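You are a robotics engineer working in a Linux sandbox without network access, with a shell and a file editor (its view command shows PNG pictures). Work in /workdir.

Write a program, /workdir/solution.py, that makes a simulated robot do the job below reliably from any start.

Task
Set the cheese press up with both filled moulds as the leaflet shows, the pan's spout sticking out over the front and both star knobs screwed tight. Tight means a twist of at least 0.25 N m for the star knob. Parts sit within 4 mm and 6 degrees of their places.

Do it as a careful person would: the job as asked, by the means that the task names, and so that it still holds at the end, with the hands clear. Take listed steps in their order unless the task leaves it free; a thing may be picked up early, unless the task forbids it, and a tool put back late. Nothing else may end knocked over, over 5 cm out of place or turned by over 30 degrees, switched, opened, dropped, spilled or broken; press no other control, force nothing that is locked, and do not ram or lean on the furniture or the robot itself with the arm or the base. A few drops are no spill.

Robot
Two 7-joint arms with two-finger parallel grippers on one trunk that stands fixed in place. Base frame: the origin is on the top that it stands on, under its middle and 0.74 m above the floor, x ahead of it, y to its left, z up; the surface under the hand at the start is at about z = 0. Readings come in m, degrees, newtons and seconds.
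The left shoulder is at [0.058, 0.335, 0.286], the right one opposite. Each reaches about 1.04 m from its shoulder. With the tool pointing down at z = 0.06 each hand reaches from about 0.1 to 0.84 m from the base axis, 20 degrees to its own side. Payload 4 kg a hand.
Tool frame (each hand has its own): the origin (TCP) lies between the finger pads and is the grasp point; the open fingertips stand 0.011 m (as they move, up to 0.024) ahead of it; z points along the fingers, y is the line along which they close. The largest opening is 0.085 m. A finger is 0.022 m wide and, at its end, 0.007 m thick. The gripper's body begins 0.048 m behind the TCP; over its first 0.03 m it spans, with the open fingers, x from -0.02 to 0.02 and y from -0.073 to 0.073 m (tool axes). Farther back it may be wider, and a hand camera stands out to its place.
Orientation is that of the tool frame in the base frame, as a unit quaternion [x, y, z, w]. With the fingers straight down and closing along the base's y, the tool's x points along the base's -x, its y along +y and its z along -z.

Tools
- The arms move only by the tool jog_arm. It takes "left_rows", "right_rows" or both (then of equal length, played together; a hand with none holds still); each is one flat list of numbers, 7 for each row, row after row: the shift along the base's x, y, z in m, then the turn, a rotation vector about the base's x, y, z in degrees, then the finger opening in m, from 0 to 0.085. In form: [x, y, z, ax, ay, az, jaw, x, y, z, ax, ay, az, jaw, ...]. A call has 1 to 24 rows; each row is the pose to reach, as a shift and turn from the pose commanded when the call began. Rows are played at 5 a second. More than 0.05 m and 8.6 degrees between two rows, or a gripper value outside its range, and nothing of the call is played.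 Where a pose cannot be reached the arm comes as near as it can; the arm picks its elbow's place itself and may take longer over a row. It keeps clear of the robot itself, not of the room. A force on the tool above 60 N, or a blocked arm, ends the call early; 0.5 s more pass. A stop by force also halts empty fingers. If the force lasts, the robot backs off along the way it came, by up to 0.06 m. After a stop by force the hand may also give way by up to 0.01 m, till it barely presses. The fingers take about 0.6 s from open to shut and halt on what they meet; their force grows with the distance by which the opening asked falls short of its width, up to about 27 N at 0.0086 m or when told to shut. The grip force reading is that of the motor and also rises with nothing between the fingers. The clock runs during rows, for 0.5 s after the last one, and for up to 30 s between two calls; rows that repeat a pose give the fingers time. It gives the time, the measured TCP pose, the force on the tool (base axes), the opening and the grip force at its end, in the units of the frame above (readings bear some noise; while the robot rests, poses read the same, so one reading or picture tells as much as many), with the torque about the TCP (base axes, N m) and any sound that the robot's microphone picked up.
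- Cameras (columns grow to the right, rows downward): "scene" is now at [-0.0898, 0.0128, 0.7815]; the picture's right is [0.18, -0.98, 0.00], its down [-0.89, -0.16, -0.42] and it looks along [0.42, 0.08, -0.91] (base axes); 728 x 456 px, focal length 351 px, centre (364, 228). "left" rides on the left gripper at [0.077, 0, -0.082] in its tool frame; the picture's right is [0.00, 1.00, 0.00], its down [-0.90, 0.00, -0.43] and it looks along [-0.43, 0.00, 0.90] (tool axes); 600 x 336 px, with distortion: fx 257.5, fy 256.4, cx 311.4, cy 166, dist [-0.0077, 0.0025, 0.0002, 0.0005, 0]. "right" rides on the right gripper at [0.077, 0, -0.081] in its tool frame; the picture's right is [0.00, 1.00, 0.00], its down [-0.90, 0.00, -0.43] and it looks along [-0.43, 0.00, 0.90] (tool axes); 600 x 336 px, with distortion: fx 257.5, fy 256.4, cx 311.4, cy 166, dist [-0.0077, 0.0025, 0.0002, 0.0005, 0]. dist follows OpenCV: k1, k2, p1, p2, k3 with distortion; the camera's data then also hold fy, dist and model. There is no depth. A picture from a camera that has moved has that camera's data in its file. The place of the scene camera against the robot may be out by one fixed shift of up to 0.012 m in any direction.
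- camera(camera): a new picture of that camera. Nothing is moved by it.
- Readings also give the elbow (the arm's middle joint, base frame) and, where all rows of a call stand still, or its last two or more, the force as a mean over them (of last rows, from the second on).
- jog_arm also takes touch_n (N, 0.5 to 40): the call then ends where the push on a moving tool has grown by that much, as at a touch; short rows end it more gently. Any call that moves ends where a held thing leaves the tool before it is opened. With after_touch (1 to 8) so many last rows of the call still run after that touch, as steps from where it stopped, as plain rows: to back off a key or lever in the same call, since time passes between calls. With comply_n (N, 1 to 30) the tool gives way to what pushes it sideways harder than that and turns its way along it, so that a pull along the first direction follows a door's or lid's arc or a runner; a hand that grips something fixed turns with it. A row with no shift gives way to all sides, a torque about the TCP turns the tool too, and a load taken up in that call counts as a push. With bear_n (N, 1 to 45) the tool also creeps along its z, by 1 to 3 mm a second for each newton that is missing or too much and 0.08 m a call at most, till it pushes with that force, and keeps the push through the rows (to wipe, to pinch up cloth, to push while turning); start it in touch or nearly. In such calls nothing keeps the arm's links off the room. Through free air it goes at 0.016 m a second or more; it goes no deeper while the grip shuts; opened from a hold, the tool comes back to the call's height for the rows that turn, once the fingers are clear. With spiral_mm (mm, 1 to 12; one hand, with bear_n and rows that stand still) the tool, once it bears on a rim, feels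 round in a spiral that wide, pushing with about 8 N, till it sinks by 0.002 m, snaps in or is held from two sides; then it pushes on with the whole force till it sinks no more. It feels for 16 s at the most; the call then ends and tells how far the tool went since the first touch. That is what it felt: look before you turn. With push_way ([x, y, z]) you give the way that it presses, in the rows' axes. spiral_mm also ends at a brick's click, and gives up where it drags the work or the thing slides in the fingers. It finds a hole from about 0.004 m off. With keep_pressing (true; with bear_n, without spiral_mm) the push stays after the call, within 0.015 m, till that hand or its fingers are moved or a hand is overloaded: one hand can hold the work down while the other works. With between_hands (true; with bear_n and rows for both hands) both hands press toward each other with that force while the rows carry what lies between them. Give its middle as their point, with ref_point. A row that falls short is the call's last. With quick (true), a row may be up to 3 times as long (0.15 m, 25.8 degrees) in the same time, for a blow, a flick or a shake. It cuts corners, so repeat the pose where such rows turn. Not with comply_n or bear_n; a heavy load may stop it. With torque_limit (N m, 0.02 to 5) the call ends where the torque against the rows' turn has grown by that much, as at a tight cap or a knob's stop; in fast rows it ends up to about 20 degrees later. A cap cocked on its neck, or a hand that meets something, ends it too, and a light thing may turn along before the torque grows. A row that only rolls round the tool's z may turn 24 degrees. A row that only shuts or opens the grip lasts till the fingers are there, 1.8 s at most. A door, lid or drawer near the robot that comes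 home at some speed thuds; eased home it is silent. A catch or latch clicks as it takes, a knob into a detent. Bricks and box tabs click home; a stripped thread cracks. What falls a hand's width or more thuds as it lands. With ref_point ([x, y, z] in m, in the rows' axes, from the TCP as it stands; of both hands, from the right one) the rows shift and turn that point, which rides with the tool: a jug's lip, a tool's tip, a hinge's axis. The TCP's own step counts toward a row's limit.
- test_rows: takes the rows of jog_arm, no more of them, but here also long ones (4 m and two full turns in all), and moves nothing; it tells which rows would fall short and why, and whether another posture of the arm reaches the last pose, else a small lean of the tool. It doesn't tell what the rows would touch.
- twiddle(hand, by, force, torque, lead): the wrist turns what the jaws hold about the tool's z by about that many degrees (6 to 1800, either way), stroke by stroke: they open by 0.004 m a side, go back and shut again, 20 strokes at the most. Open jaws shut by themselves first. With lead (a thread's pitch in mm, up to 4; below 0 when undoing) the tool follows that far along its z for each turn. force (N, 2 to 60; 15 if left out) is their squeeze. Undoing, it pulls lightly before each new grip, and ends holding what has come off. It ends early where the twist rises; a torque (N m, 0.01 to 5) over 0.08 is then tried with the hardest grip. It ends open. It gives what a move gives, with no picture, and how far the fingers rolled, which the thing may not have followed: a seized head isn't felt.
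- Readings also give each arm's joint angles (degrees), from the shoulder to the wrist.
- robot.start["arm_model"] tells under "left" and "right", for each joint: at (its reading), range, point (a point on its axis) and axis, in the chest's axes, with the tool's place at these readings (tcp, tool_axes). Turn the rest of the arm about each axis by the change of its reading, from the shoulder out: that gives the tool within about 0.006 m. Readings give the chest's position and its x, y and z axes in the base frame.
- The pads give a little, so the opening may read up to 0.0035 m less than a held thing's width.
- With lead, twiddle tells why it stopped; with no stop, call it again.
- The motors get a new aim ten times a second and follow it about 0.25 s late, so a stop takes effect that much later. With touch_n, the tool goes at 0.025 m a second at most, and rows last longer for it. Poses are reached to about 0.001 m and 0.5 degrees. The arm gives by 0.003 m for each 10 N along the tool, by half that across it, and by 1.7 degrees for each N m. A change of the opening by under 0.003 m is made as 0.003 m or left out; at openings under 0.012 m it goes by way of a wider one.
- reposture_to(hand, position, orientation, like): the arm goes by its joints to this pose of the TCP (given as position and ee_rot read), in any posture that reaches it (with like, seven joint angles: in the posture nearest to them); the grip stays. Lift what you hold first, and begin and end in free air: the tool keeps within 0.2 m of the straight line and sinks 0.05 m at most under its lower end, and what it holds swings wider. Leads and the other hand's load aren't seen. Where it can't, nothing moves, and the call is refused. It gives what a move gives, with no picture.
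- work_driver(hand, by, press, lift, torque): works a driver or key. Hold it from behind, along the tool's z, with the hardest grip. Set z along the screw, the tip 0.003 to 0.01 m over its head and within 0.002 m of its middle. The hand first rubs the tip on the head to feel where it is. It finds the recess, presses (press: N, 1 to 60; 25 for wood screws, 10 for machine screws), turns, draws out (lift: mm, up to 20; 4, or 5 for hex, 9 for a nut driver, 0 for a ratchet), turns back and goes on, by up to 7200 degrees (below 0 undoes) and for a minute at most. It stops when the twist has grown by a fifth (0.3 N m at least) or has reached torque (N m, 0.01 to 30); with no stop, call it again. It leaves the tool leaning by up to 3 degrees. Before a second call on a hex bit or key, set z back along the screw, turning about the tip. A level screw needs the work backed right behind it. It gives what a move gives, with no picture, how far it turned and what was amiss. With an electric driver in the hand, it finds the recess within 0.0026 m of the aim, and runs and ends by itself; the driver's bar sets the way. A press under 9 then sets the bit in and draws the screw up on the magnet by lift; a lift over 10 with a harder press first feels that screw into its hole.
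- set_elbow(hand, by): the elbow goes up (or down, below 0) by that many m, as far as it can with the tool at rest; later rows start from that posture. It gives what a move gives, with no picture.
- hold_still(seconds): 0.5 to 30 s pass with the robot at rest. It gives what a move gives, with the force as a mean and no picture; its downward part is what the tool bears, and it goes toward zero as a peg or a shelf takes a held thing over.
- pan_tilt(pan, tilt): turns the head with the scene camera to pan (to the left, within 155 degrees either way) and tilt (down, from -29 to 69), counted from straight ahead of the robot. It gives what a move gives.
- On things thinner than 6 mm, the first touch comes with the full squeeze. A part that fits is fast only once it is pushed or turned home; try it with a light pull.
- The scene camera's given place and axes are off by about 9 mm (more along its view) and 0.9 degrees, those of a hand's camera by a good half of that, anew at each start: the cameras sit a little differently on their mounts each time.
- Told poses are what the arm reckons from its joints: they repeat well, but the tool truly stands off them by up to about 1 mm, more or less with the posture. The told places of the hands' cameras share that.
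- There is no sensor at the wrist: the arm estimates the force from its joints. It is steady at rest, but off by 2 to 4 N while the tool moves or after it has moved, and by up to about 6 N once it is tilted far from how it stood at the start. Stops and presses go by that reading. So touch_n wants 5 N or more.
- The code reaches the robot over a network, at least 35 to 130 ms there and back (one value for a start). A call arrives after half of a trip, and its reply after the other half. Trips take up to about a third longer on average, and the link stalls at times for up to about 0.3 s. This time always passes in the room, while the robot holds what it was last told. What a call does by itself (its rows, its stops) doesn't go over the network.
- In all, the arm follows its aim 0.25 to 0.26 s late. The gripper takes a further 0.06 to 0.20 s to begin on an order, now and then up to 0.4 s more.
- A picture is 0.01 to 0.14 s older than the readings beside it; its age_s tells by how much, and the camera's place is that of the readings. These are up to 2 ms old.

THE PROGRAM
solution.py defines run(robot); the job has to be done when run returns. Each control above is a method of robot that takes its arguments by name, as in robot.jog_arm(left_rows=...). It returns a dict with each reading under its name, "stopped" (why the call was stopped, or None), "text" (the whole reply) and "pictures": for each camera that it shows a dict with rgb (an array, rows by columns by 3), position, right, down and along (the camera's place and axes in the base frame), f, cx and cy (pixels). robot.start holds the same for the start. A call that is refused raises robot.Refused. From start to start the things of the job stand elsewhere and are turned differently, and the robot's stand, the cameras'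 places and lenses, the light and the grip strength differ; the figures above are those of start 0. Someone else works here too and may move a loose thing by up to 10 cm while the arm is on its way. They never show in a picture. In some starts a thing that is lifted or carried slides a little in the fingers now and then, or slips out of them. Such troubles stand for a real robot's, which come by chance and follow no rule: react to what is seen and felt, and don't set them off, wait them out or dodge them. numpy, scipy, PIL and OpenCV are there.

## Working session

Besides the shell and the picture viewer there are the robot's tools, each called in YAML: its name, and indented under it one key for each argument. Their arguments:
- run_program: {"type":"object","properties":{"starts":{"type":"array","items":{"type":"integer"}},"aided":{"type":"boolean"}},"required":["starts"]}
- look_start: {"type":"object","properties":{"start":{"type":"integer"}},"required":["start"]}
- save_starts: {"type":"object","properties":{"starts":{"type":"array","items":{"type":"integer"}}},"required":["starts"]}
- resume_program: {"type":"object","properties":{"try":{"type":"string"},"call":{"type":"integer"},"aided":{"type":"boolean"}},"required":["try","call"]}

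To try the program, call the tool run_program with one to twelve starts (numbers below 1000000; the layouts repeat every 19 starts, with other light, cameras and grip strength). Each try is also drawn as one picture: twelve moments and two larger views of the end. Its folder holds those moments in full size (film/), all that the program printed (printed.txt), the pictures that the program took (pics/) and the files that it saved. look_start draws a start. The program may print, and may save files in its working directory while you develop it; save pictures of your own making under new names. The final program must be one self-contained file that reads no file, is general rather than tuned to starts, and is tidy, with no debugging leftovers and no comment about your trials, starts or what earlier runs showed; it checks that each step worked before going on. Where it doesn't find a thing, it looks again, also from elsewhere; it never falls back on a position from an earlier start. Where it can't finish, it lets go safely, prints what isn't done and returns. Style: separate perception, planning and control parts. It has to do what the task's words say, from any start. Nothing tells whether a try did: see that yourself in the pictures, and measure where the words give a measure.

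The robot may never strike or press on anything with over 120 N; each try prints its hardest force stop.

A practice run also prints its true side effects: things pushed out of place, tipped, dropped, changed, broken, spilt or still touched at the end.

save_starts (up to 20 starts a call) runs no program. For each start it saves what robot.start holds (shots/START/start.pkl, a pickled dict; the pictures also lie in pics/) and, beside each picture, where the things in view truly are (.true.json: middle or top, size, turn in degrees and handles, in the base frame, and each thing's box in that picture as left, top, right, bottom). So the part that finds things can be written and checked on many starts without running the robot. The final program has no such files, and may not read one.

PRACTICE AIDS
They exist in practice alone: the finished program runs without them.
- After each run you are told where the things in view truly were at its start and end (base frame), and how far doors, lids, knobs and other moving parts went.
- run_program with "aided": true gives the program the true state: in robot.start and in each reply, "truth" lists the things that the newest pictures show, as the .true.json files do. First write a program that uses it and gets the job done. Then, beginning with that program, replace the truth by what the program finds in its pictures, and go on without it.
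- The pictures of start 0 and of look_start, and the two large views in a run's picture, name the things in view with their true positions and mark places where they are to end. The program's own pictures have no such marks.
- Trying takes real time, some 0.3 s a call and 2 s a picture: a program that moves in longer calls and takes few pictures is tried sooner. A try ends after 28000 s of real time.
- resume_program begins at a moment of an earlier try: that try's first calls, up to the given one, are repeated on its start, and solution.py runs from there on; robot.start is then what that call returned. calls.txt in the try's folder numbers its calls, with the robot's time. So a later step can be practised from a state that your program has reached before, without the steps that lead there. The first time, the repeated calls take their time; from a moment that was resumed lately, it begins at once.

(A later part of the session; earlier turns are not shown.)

View /workdir/v/sc0.png

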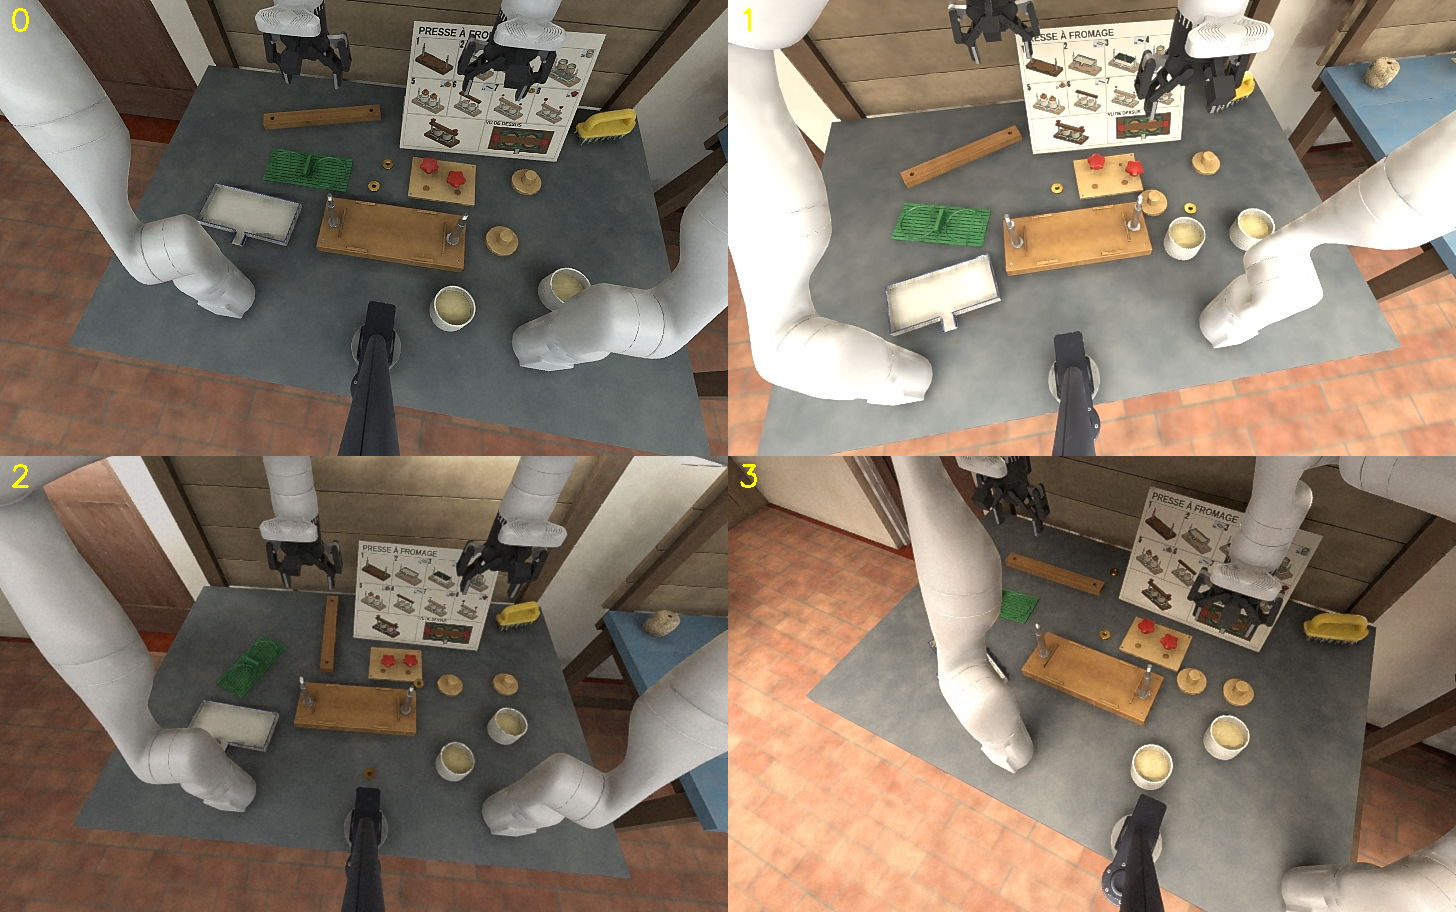

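View /workdir/v/sc1.png

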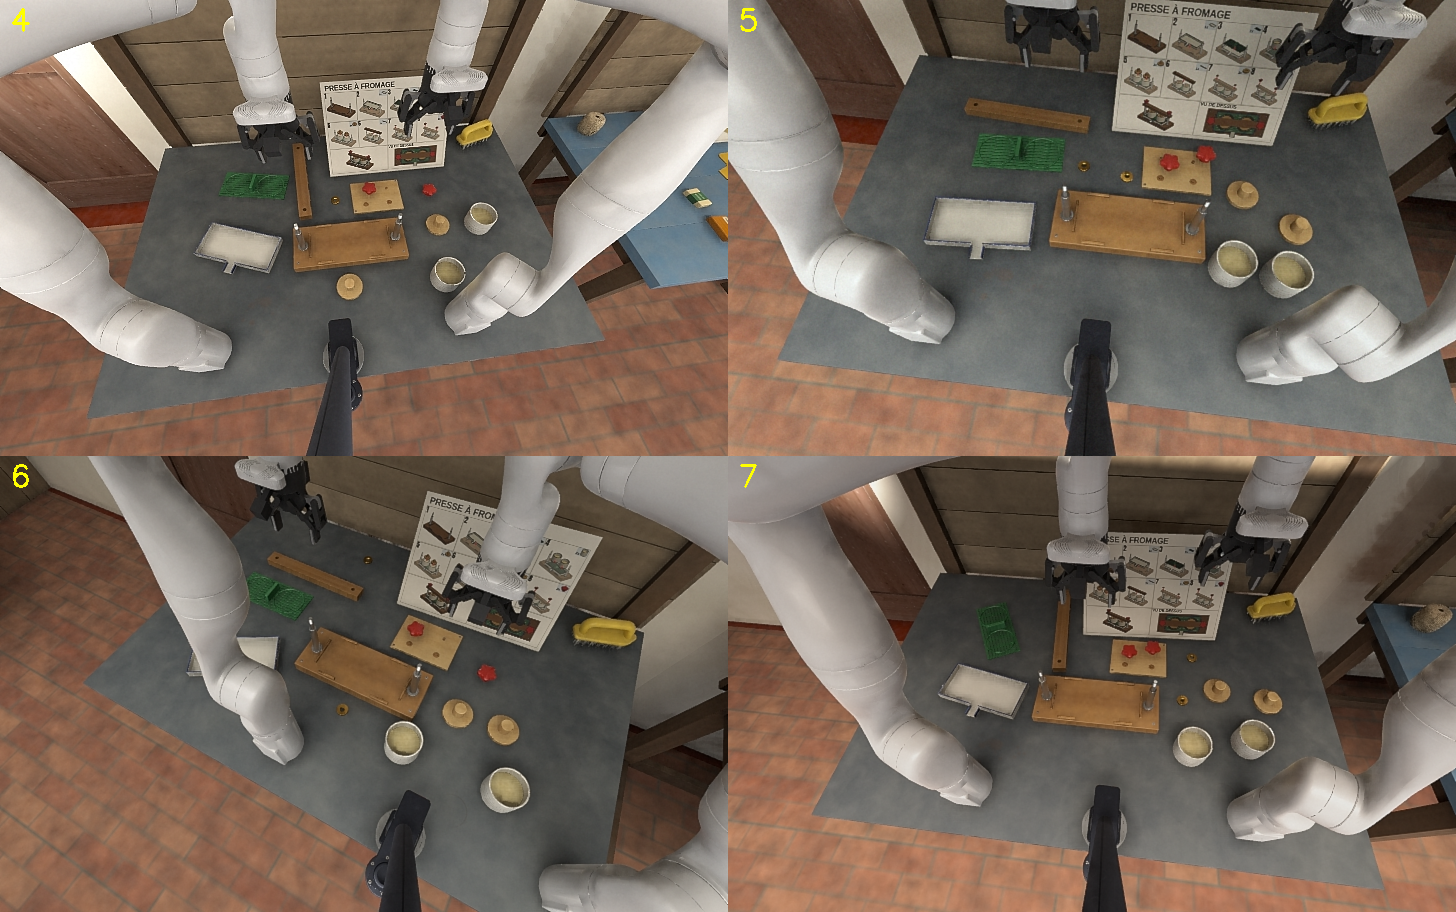

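View /workdir/v/sc2.png

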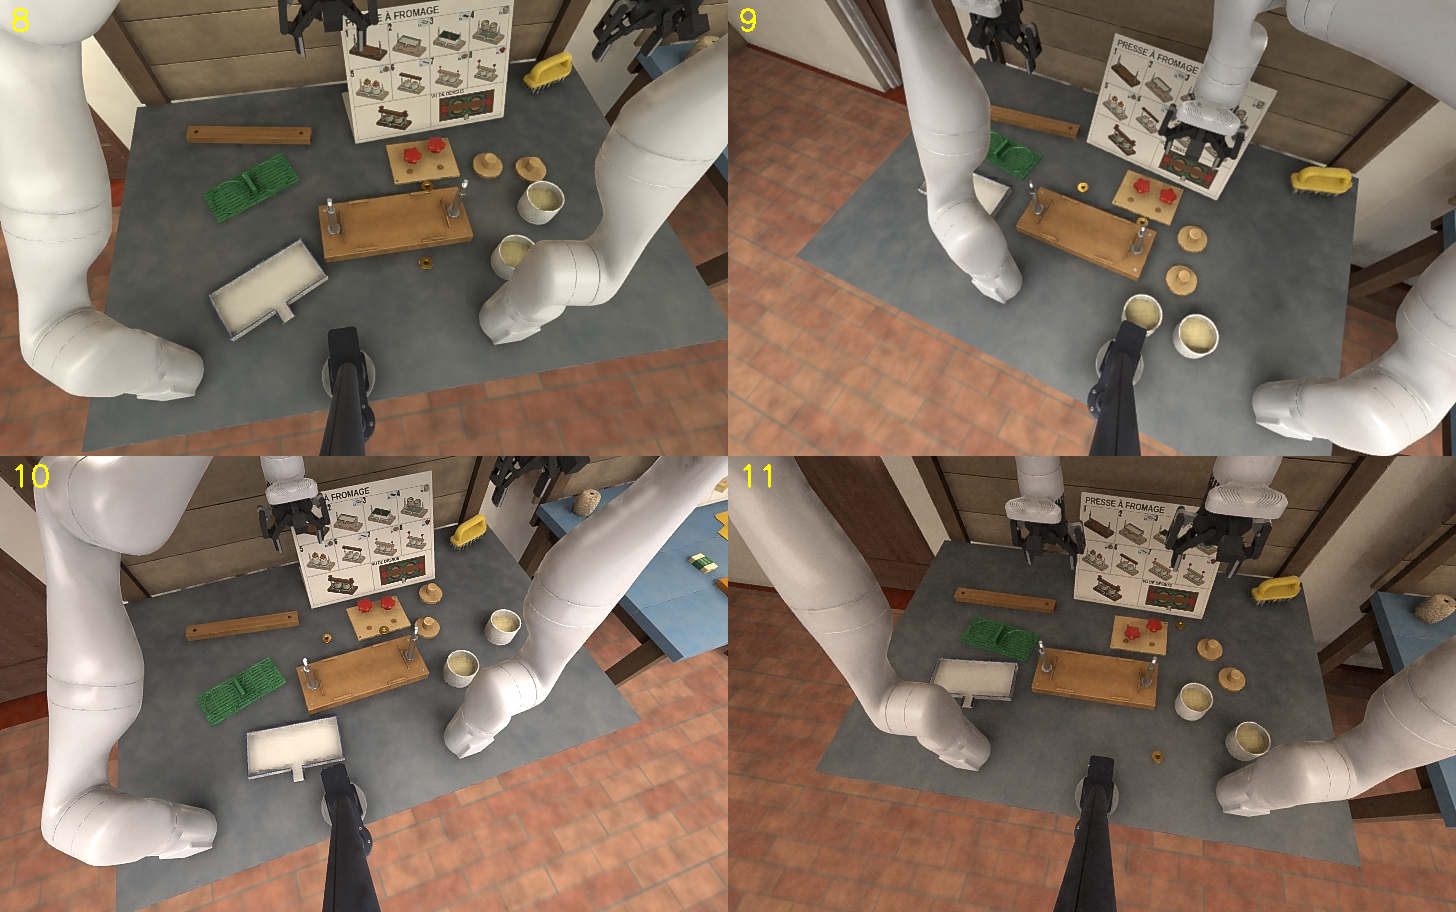

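View /workdir/v/sc3.png

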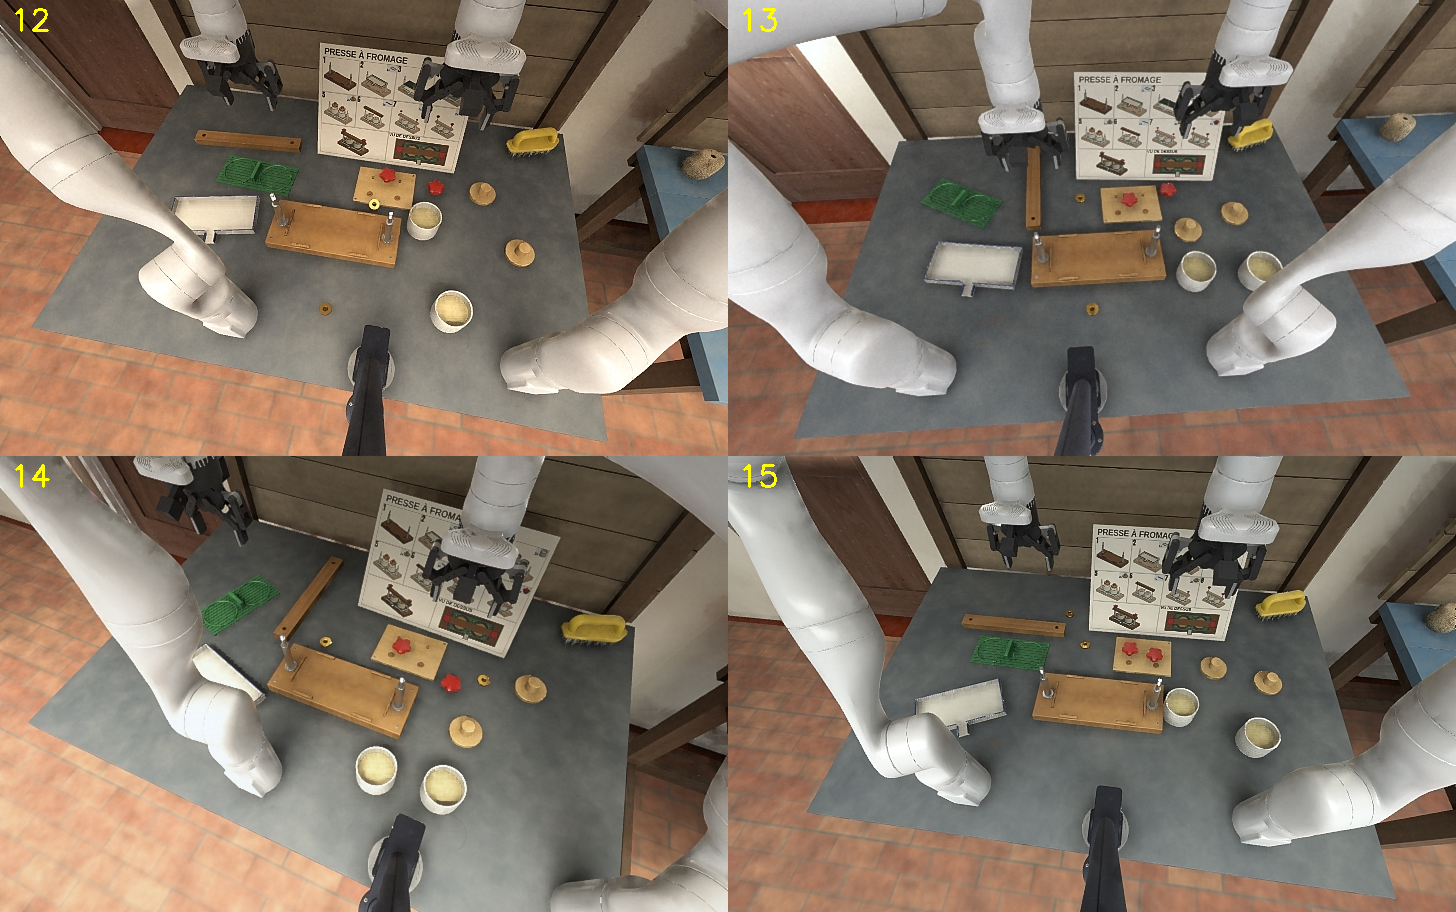

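View /workdir/v/sc4.png

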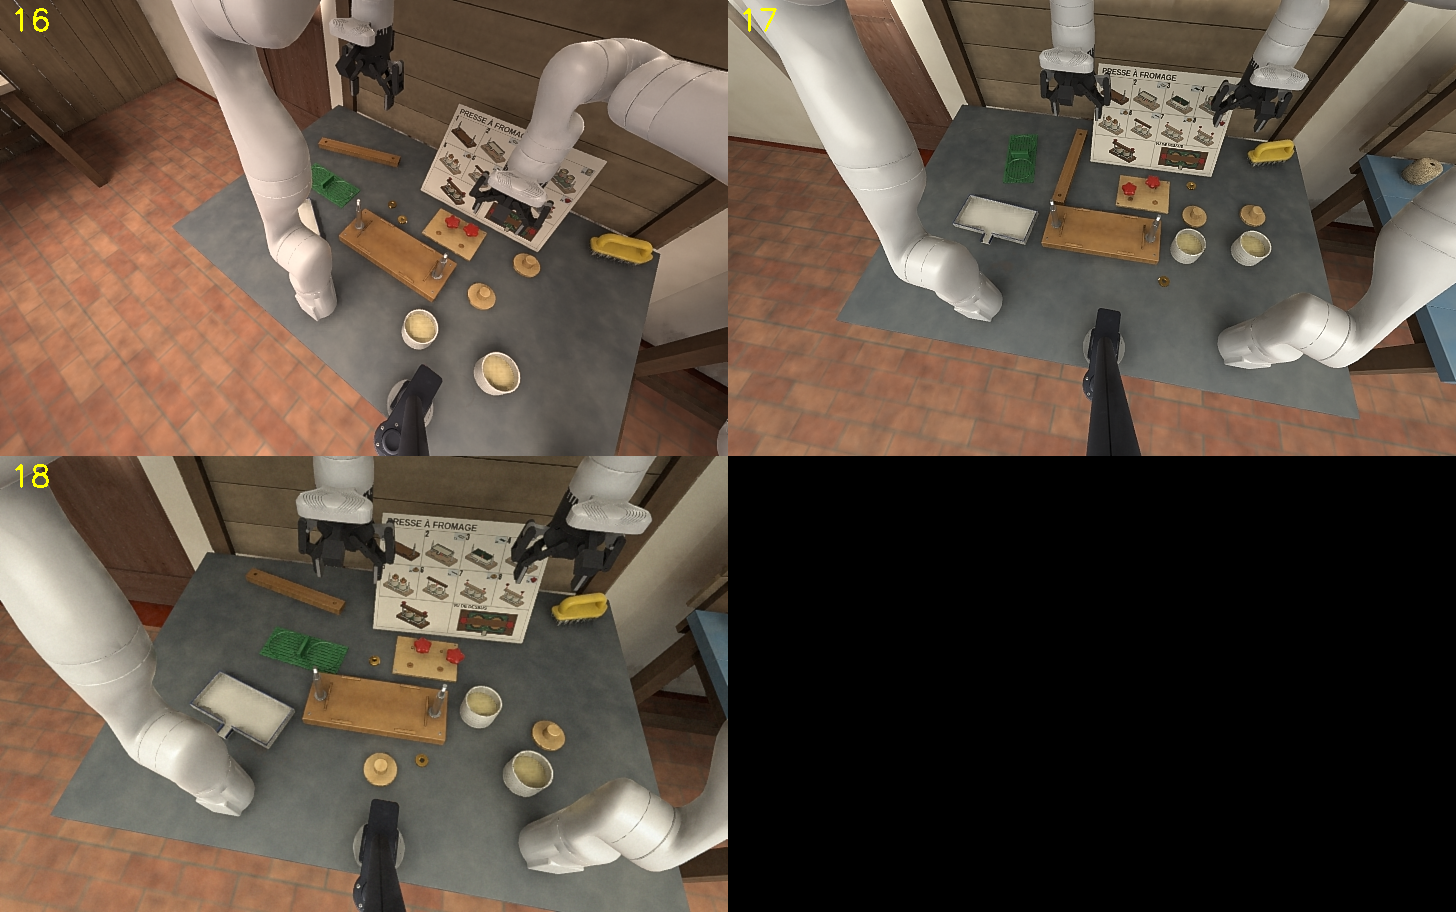

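```bash
cd /workdir; mkdir -p dev; cat > dev/base.py <<'EOF'
import numpy as np, pickle
from scipy.spatial.transform import Rotation as Rot
DOWN = Rot.from_quat([0,1,0,0])
def ori(yaw=0, pitch=0):
    # pitch>0: fingers swing forward
    return Rot.from_euler('z',yaw,degrees=True)*Rot.from_euler('y',-pitch,degrees=True)*DOWN
class R:
    def __init__(s, robot):
        s.r=robot; s.last=robot.start; s.jaw={'left':0.085,'right':0.085}; s.log=[]
    def pose(s,h): return np.array(s.last[h+'_position']), Rot.from_quat(s.last[h+'_ee_rot'])
    def go(s,h,p=None,q=None,jaw=None,step=0.045,astep=8,**kw):
        p0,q0=s.pose(h)
        p=p0 if p is None else np.array(p,float); q=q0 if q is None else q
        if jaw is not None: s.jaw[h]=jaw
        while True:
            p0,q0=s.pose(h)
            d=p-p0; a=(q*q0.inv()).as_rotvec(degrees=True)
            n=max(1,int(np.ceil(max(np.linalg.norm(d)/step,np.linalg.norm(a)/astep))))
            rows=[]
            for i in range(1,min(n,24)+1): rows+=list(d*i/n)+list(a*i/n)+[s.jaw[h]]
            s.last=s.r.jog_arm(**{h+'_rows':[float(x) for x in rows]},**kw)
            if s.last['stopped']: print('STOP',s.last['stopped']); break
            if n<=24: break
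        p1,q1=s.pose(h)
        print(h,'go',p.round(4),'err',((p1-p)*1000).round(1),np.round((q1*q.inv()).magnitude()*57.3,2),s.last[h+'_joint angles'],'F',s.last[h+'_ft_force'],'w',s.last[h+'_gripper_width'],'t',s.last['time_s'])
        return s.last
    def pic(s,c,tag=''):
        r=s.r.camera(camera=c); s.log.append((tag,c,r)); return r
    def save(s,name): pickle.dump(s.log,open(name,'wb'))
EOF
cat > dev/e1.py <<'EOF'
def run(robot):
    b=R(robot)
    r=b.go('left',[0.35,0.35,0.33],ori())
    print(r['text']); print(r.keys()); print(r.get('pictures',{}).keys())
    r=b.pic('left'); print(r['text']); print(r.keys())
    # leaflet
    b.go('right',[0.46,-0.19,0.25],ori(0,20)); b.pic('right','leaf')
    for y in (-0.10,-0.28):
        b.go('right',[0.53,y,0.27],ori(0,20)); b.pic('right','leaf')
        b.go('right',[0.50,y,0.20],ori(0,20)); b.pic('right','leaf')
    b.go('right',[0.48,-0.28,0.12],ori(0,15)); b.pic('right','leaf')
    b.go('right',[0.42,-0.1,0.25],ori(0,0)); 
    b.go('right',[0.33,0.0,0.25],ori(0,0)); b.pic('right','press')
    b.go('right',[0.33,0.0,0.2],ori(0,-25)); b.pic('right','press')
    b.go('right',[0.33,-0.12,0.18],ori(0,-10)); b.pic('right','press')
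    b.go('right',[0.20,-0.03,0.14],ori(0,20)); b.pic('right','press')
    b.go('right',[0.19,-0.14,0.06],ori(0,45)); b.pic('right','press')
    b.go('right',[0.25,-0.14,0.2],ori(0,0))
    b.go('left',[0.27,0.357,0.12],ori(0,0)); b.pic('left','pan')
    b.go('left',[0.45,0.244,0.10],ori(0,0)); b.pic('left','grid')
    b.go('left',[0.62,0.244,0.12],ori(0,0)); b.pic('left','beam')
    b.go('left',[0.46,0.05,0.07],ori(0,0)); b.pic('left','washer')
    b.go('left',[0.35,0.35,0.3],ori(0,0))
    b.go('right',[0.46,-0.1,0.2],ori(0,0))
    b.go('right',[0.46,-0.1,0.08],ori(0,0)); b.pic('right','knob')
    b.go('right',[0.31,-0.262,0.16],ori(0,0))
    b.go('right',[0.31,-0.262,0.08],ori(0,0)); b.pic('right','follower')
    b.go('right',[0.21,-0.385,0.12],ori(0,0)); b.pic('right','mould')
    b.go('right',[0.35,-0.35,0.3],ori(0,0)); b.pic('scene')
    b.save('e1.pkl')
EOF
cat dev/base.py dev/e1.py > solution.py; sed -i 's/\[0.19,-0.14,0.06\],ori(0,45)/[0.21,-0.14,0.13],ori(0,35)/' solution.py
```

```text
(no output)
```

run_program:
  starts: [0]
  aided: true

```text
start 0: the program ran to its end; ended at 45 s after 45 calls; force stops 0; side effects: none; picture: runs/002_start0/film.png
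truly, at the start (base frame, m): whey pan middle [0.25, 0.357, 0.011], turned -96.0 degrees; draining grid middle [0.419, 0.244, 0.015], turned -91.0 degrees; filled cheese mould middle [0.102, -0.147, 0.031], turned -96.0 degrees; wooden follower middle [0.47, -0.324, 0.02], turned -178.0 degrees; thick washer middle [0.47, 0.037, 0.003], turned -53.0 degrees; filled cheese mould middle [0.181, -0.385, 0.031], turned -87.0 degrees; wooden follower middle [0.291, -0.262, 0.02], turned -80.0 degrees; thick washer middle [0.396, 0.064, 0.003], turned 69.0 degrees; press beam middle [0.597, 0.243, 0.011], turned 105.0 degrees; star knob middle [0.464, -0.07, 0.022], turned -90.0 degrees; star knob middle [0.434, -0.14, 0.022], turned -85.0 degrees; leaflet middle [0.636, -0.192, 0.133], turned -87.0 degrees
truly, at the end (base frame, m): whey pan middle [0.25, 0.357, 0.011], turned -96.0 degrees; draining grid middle [0.419, 0.244, 0.015], turned -91.0 degrees; filled cheese mould middle [0.102, -0.147, 0.031], turned -96.0 degrees; wooden follower middle [0.47, -0.324, 0.02], turned -178.0 degrees; thick washer middle [0.47, 0.037, 0.003], turned -53.0 degrees; filled cheese mould middle [0.181, -0.385, 0.031], turned -87.0 degrees; wooden follower middle [0.291, -0.262, 0.02], turned -80.0 degrees; thick washer middle [0.396, 0.064, 0.003], turned 69.0 degrees; press beam middle [0.597, 0.243, 0.011], turned 105.0 degrees; star knob middle [0.464, -0.07, 0.022], turned -90.0 degrees; star knob middle [0.434, -0.14, 0.022], turned -85.0 degrees; leaflet middle [0.636, -0.192, 0.133], turned -87.0 degrees
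7.1, -35.2, 121.3, 43.3, 27.2, 130.6] F [1.3, -0.3, 0.3] w 0.0852 t 9.5
right go [ 0.42 -0.1   0.25] err [ 0.1 -0.5  0.7] 0.26 [-0.6, 26.8, -49.2, 92.6, 21.4, 70.6, 127.0] F [2.0, 1.7, -1.8] w 0.0852 t 11.5
right go [0.33 0.   0.25] err [0.3 0.4 0.1] 0.49 [17.8, 27.0, -49.3, 92.6, 21.7, 70.7, 108.5] F [0.4, 3.0, -0.5] w 0.0852 t 12.7
right go [0.33 0.   0.2 ] err [ 0.  -0.1 -0.5] 0.7 [11.8, 45.0, -50.6, 82.5, 12.2, 80.1, 119.5] F [2.7, 0.9, -0.8] w 0.0852 t 14.1
right go [ 0.33 -0.12  0.18] err [-0.3 -0.7 -0.2] 0.36 [-4.1, 29.2, -52.6, 108.0, 18.0, 62.0, 124.3] F [1.0, 1.0, 0.4] w 0.0852 t 15.6
right go [ 0.2  -0.03  0.14] err [0.6 1.1 0.7] 0.19 [65.9, 18.5, -21.5, 127.5, 42.3, 42.1, 60.2] F [1.8, -0.1, 0.9] w 0.0852 t 17.6
right go [ 0.21 -0.14  0.13] err [-1.9 22.7  1.4] 3.43 [71.4, 17.4, -26.8, 144.9, 63.2, 44.8, 26.5] F [1.9, -0.3, -0.3] w 0.0852 t 19.3
right go [ 0.25 -0.14  0.2 ] err [0.2 0.6 1. ] 0.23 [8.7, 5.1, -38.2, 124.4, 3.9, 51.5, 130.8] F [1.9, 0.4, -0.5] w 0.0852 t 22.0
left go [0.27  0.357 0.12 ] err [-0.3 -0.5 -0.6] 0.11 [-66.4, 24.6, -74.7, 141.3, 39.6, 38.8, 140.4] F [-1.4, -1.9, 3.6] w 0.0852 t 23.7
left go [0.45  0.244 0.1  ] err [ 0.6  0.7 -0.1] 0.43 [-23.8, 42.3, -55.5, 110.8, 44.9, 52.2, 124.9] F [-0.8, -2.5, 2.8] w 0.0852 t 25.6
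left go [0.62  0.244 0.12 ] err [ 0.  -0.3 -0.3] 0.51 [-16.1, 55.6, -52.7, 74.1, 43.6, 70.9, 142.2] F [-1.5, -2.3, 1.0] w 0.0852 t 27.1
left go [0.46 0.05 0.07] err [-0.2  0.2  0.9] 0.81 [6.9, 51.2, -49.2, 95.0, 46.2, 56.2, 107.0] F [-0.6, -1.0, 1.5] w 0.0852 t 29.0
left go [0.35 0.35 0.3 ] err [ 0.   0.3 -0.5] 0.5 [-80.3, 22.4, -98.6, 107.6, 22.4, 76.9, 156.0] F [-0.2, -0.7, 3.7] w 0.0852 t 31.7
right go [ 0.46 -0.1   0.2 ] err [-0.4 -0.6  1.1] 0.16 [9.1, 29.8, -31.3, 92.2, 16.9, 62.6, 135.1] F [2.1, 1.0, -1.2] w 0.0852 t 34.1
right go [ 0.46 -0.1   0.08] err [ 0.8 -0.2 -0.2] 0.28 [12.3, 40.3, -26.7, 100.3, 24.1, 45.4, 129.0] F [-0.1, 1.5, -0.6] w 0.0852 t 36.0
right go [ 0.31  -0.262  0.16 ] err [-0.9  0.4  0.1] 0.49 [-19.8, 9.3, -38.9, 130.8, 8.8, 41.8, 154.6] F [1.3, 0.1, 0.0] w 0.0852 t 37.9
right go [ 0.31  -0.262  0.08 ] err [ 0.6  0.6 -0.4] 0.58 [-6.7, 23.0, -27.2, 137.2, 24.7, 24.6, 139.0] F [1.4, 1.8, -0.2] w 0.0852 t 38.9
right go [ 0.21  -0.385  0.12 ] err [ 45.3  53.8 -16.5] 0.36 [-59.1, 39.6, -86.6, 145.0, 56.7, 49.4, 108.4] F [1.9, 1.6, 0.7] w 0.0852 t 43.4
right go [ 0.35 -0.35  0.3 ] err [-0.1  0.2 -0.4] 0.0 [-70.8, 37.9, -108.8, 107.7, 35.6, 87.1, 135.4] F [1.1, 1.9, -1.5] w 0.0852 t 45.1
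```

```bash
cd /workdir; ls runs/002_start0 runs/002_start0/*/; head -60 runs/002_start0/printed.txt | cut -c1-400; head -20 runs/002_start0/calls.txt | cut -c1-200
```

```text
runs/002_start0:
calls.txt
e1.pkl
film
film.png
pics
printed.txt
solution.py

runs/002_start0/film/:
00_0s.png
01_5s.png
02_11s.png
03_11s.png
04_18s.png
05_24s.png
06_29s.png
07_34s.png
08_43s.png
09_43s.png
10_45s.png
11_45s.png

runs/002_start0/pics/:
000_left.json
000_left.png
000_right.json
000_right.png
000_scene.json
000_scene.png
002_left.json
002_left.png
004_right.json
004_right.png
006_right.json
006_right.png
009_right.json
009_right.png
011_right.json
011_right.png
013_right.json
013_right.png
015_right.json
015_right.png
019_right.json
019_right.png
021_right.json
021_right.png
023_right.json
023_right.png
026_right.json
026_right.png
028_right.json
028_right.png
032_left.json
032_left.png
034_left.json
034_left.png
036_left.json
036_left.png
039_left.json
039_left.png
044_right.json
044_right.png
047_right.json
047_right.png
050_right.json
050_right.png
052_scene.json
052_scene.png
left go [0.35 0.35 0.33] err [-0.5  0.1  0.2] 0.43 [-85.6, 18.8, -101.3, 103.2, 18.4, 80.8, 160.8] F [-1.2, -2.5, 1.9] w 0.0852 t 1.6
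time_s: 1.6
left_position: [0.3495, 0.3501, 0.3302]
left_ee_rot: [0.001, 1.0, -0.003, 0.002]
left_ft_force: [-1.2, -2.5, 1.9]
left_moment: [0.33, -0.22, 0.01]
left_gripper_width: 0.0852
left_grip_force: 0.2
left_joint angles: [-85.6, 18.8, -101.3, 103.2, 18.4, 80.8, 160.8]
left_elbow: [0.0571, 0.4598, 0.6859]
right_position: [0.4369, -0.1418, 0.3136]
right_ee_rot: [0.0, 1.0, 0.0, -0.001]
right_ft_force: [0.1, 0.4, 0.0]
right_moment: [-0.03, 0.08, 0.05]
right_gripper_width: 0.0852
right_grip_force: 0.0
right_joint angles: [-0.8, 19.9, -38.5, 85.6, 12.4, 78.9, 141.6]
right_elbow: [0.2, -0.3388, 0.6832]
left joints allow a turn about the tool's z of: [70.0, -360.0]
chest position: [-0.0001, -0.0002, 0.2858]
chest axes: [[1.0, 0.0, 0.0], [0.0, 1.0, 0.0], [0.0, 0.0, 1.0]]
head pan, tilt: [10.3, 64.9]
dict_keys(['stopped', 'text', 'time_s', 'left_position', 'left_ee_rot', 'left_ft_force', 'left_moment', 'left_gripper_width', 'left_grip_force', 'left_joint angles', 'left_elbow', 'right_position', 'right_ee_rot', 'right_ft_force', 'right_moment', 'right_gripper_width', 'right_grip_force', 'right_joint angles', 'right_elbow', "left joints allow a turn about the tool's z of", 'chest position', 'che
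dict_keys([])
taken
dict_keys(['stopped', 'text', 'taken', 'truth', 'pictures'])
right go [ 0.46 -0.19  0.25] err [-0.1  0.1  0.6] 0.14 [-15.1, 12.5, -47.7, 111.9, 27.5, 45.3, 132.4] F [1.5, 0.0, 0.6] w 0.0852 t 2.9
right go [ 0.53 -0.1   0.27] err [ 0.8  0.1 -0.7] 0.22 [2.5, 25.9, -43.7, 91.7, 36.5, 58.3, 122.4] F [0.7, 0.9, -0.7] w 0.0852 t 4.2
right go [ 0.5 -0.1  0.2] err [-0.8 -0.1 -0.1] 0.47 [6.2, 26.5, -39.7, 104.7, 43.2, 46.2, 110.8] F [1.7, 0.0, -0.1] w 0.0852 t 5.3
right go [ 0.53 -0.28  0.27] err [-0.1 -0.1  0.2] 0.27 [-31.2, 17.9, -49.9, 103.0, 25.3, 48.0, 150.8] F [1.4, 2.0, -1.4] w 0.0852 t 7.1
right go [ 0.5  -0.28  0.2 ] err [0.4 0.1 0.3] 0.46 [-27.3, 19.3, -45.0, 115.6, 32.8, 34.8, 142.2] F [1.4, -1.1, -0.4] w 0.0852 t 8.2
right go [ 0.48 -0.28  0.12] err [-0.9  0.3 -0.4] 0.17 [-18.3, 27.1, -35.2, 121.3, 43.3, 27.2, 130.6] F [1.3, -0.3, 0.3] w 0.0852 t 9.5
right go [ 0.42 -0.1   0.25] err [ 0.1 -0.5  0.7] 0.26 [-0.6, 26.8, -49.2, 92.6, 21.4, 70.6, 127.0] F [2.0, 1.7, -1.8] w 0.0852 t 11.5
right go [0.33 0.   0.25] err [0.3 0.4 0.1] 0.49 [17.8, 27.0, -49.3, 92.6, 21.7, 70.7, 108.5] F [0.4, 3.0, -0.5] w 0.0852 t 12.7
right go [0.33 0.   0.2 ] err [ 0.  -0.1 -0.5] 0.7 [11.8, 45.0, -50.6, 82.5, 12.2, 80.1, 119.5] F [2.7, 0.9, -0.8] w 0.0852 t 14.1
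right go [ 0.33 -0.12  0.18] err [-0.3 -0.7 -0.2] 0.36 [-4.1, 29.2, -52.6, 108.0, 18.0, 62.0, 124.3] F [1.0, 1.0, 0.4] w 0.0852 t 15.6
right go [ 0.2  -0.03  0.14] err [0.6 1.1 0.7] 0.19 [65.9, 18.5, -21.5, 127.5, 42.3, 42.1, 60.2] F [1.8, -0.1, 0.9] w 0.0852 t 17.6
right go [ 0.21 -0.14  0.13] err [-1.9 22.7  1.4] 3.43 [71.4, 17.4, -26.8, 144.9, 63.2, 44.8, 26.5] F [1.9, -0.3, -0.3] w 0.0852 t 19.3
right go [ 0.25 -0.14  0.2 ] err [0.2 0.6 1. ] 0.23 [8.7, 5.1, -38.2, 124.4, 3.9, 51.5, 130.8] F [1.9, 0.4, -0.5] w 0.0852 t 22.0
left go [0.27  0.357 0.12 ] err [-0.3 -0.5 -0.6] 0.11 [-66.4, 24.6, -74.7, 141.3, 39.6, 38.8, 140.4] F [-1.4, -1.9, 3.6] w 0.0852 t 23.7
left go [0.45  0.244 0.1  ] err [ 0.6  0.7 -0.1] 0.43 [-23.8, 42.3, -55.5, 110.8, 44.9, 52.2, 124.9] F [-0.8, -2.5, 2.8] w 0.0852 t 25.6
left go [0.62  0.244 0.12 ] err [ 0.  -0.3 -0.3] 0.51 [-16.1, 55.6, -52.7, 74.1, 43.6, 70.9, 142.2] F [-1.5, -2.3, 1.0] w 0.0852 t 27.1
left go [0.46 0.05 0.07] err [-0.2  0.2  0.9] 0.81 [6.9, 51.2, -49.2, 95.0, 46.2, 56.2, 107.0] F [-0.6, -1.0, 1.5] w 0.0852 t 29.0
left go [0.35 0.35 0.3 ] err [ 0.   0.3 -0.5] 0.5 [-80.3, 22.4, -98.6, 107.6, 22.4, 76.9, 156.0] F [-0.2, -0.7, 3.7] w 0.0852 t 31.7
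right go [ 0.46 -0.1   0.2 ] err [-0.4 -0.6  1.1] 0.16 [9.1, 29.8, -31.3, 92.2, 16.9, 62.6, 135.1] F [2.1, 1.0, -1.2] w 0.0852 t 34.1
right go [ 0.46 -0.1   0.08] err [ 0.8 -0.2 -0.2] 0.28 [12.3, 40.3, -26.7, 100.3, 24.1, 45.4, 129.0] F [-0.1, 1.5, -0.6] w 0.0852 t 36.0
right go [ 0.31  -0.262  0.16 ] err [-0.9  0.4  0.1] 0.49 [-19.8, 9.3, -38.9, 130.8, 8.8, 41.8, 154.6] F [1.3, 0.1, 0.0] w 0.0852 t 37.9
right go [ 0.31  -0.262  0.08 ] err [ 0.6  0.6 -0.4] 0.58 [-6.7, 23.0, -27.2, 137.2, 24.7, 24.6, 139.0] F [1.4, 1.8, -0.2] w 0.0852 t 38.9
right go [ 0.21  -0.385  0.12 ] err [ 45.3  53.8 -16.5] 0.36 [-59.1, 39.6, -86.6, 145.0, 56.7, 49.4, 108.4] F [1.9, 1.6, 0.7] w 0.0852 t 43.4
right go [ 0.35 -0.35  0.3 ] err [-0.1  0.2 -0.4] 0.0 [-70.8, 37.9, -108.8, 107.7, 35.6, 87.1, 135.4] F [1.1, 1.9, -1.5] w 0.0852 t 45.1
1 1.6 s jog_arm
2 1.7 s camera
3 2.9 s jog_arm
4 3.0 s camera
5 4.2 s jog_arm
6 4.3 s camera
7 5.3 s jog_arm
8 5.4 s camera
9 7.1 s jog_arm
10 7.2 s camera
11 8.2 s jog_arm
12 8.3 s camera
13 9.5 s jog_arm
14 9.6 s camera
15 11.5 s jog_arm
16 12.7 s jog_arm
17 12.8 s camera
18 14.1 s jog_arm
19 14.2 s camera
20 15.6 s jog_arm
```

```bash
cd /workdir; cat > dev/mont.py <<'EOF'
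import cv2,numpy as np,sys
def mont(ims,out,cols=2,scale=1.0,labels=None):
    L=[]
    for i,im in enumerate(ims):
        im=cv2.resize(im,None,fx=scale,fy=scale,interpolation=cv2.INTER_CUBIC if scale>1 else cv2.INTER_AREA)
        if labels: cv2.putText(im,str(labels[i]),(4,16),0,0.5,(0,255,255),1)
        L.append(im)
    H=max(i.shape[0] for i in L);W=max(i.shape[1] for i in L)
    rows=(len(L)+cols-1)//cols
    M=np.zeros((rows*H,cols*W,3),np.uint8)
    for i,im in enumerate(L): M[i//cols*H:i//cols*H+im.shape[0],i%cols*W:i%cols*W+im.shape[1]]=im
    cv2.imwrite(out,M)
if __name__=='__main__':
    out,cols,scale=sys.argv[1],int(sys.argv[2]),float(sys.argv[3])
    fs=sys.argv[4:]
    mont([cv2.imread(f)[::-1,::-1].copy() if 'scene' not in f and 'pics/' in f else cv2.imread(f) for f in fs],out,cols,scale,[f.split('/')[-1] for f in fs])
EOF
P=runs/002_start0/pics; python3 dev/mont.py v/a.png 2 1.4 $P/{004,006,009,011,013,015}_right.png;  python3 dev/mont.py v/b.png 2 1.4 $P/{019,021,023,026,028,044}_right.png; python3 dev/mont.py v/c.png 2 1.4 $P/{032,034,036,039}_left.png $P/{047,050}_right.png
```

```text
(no output)
```

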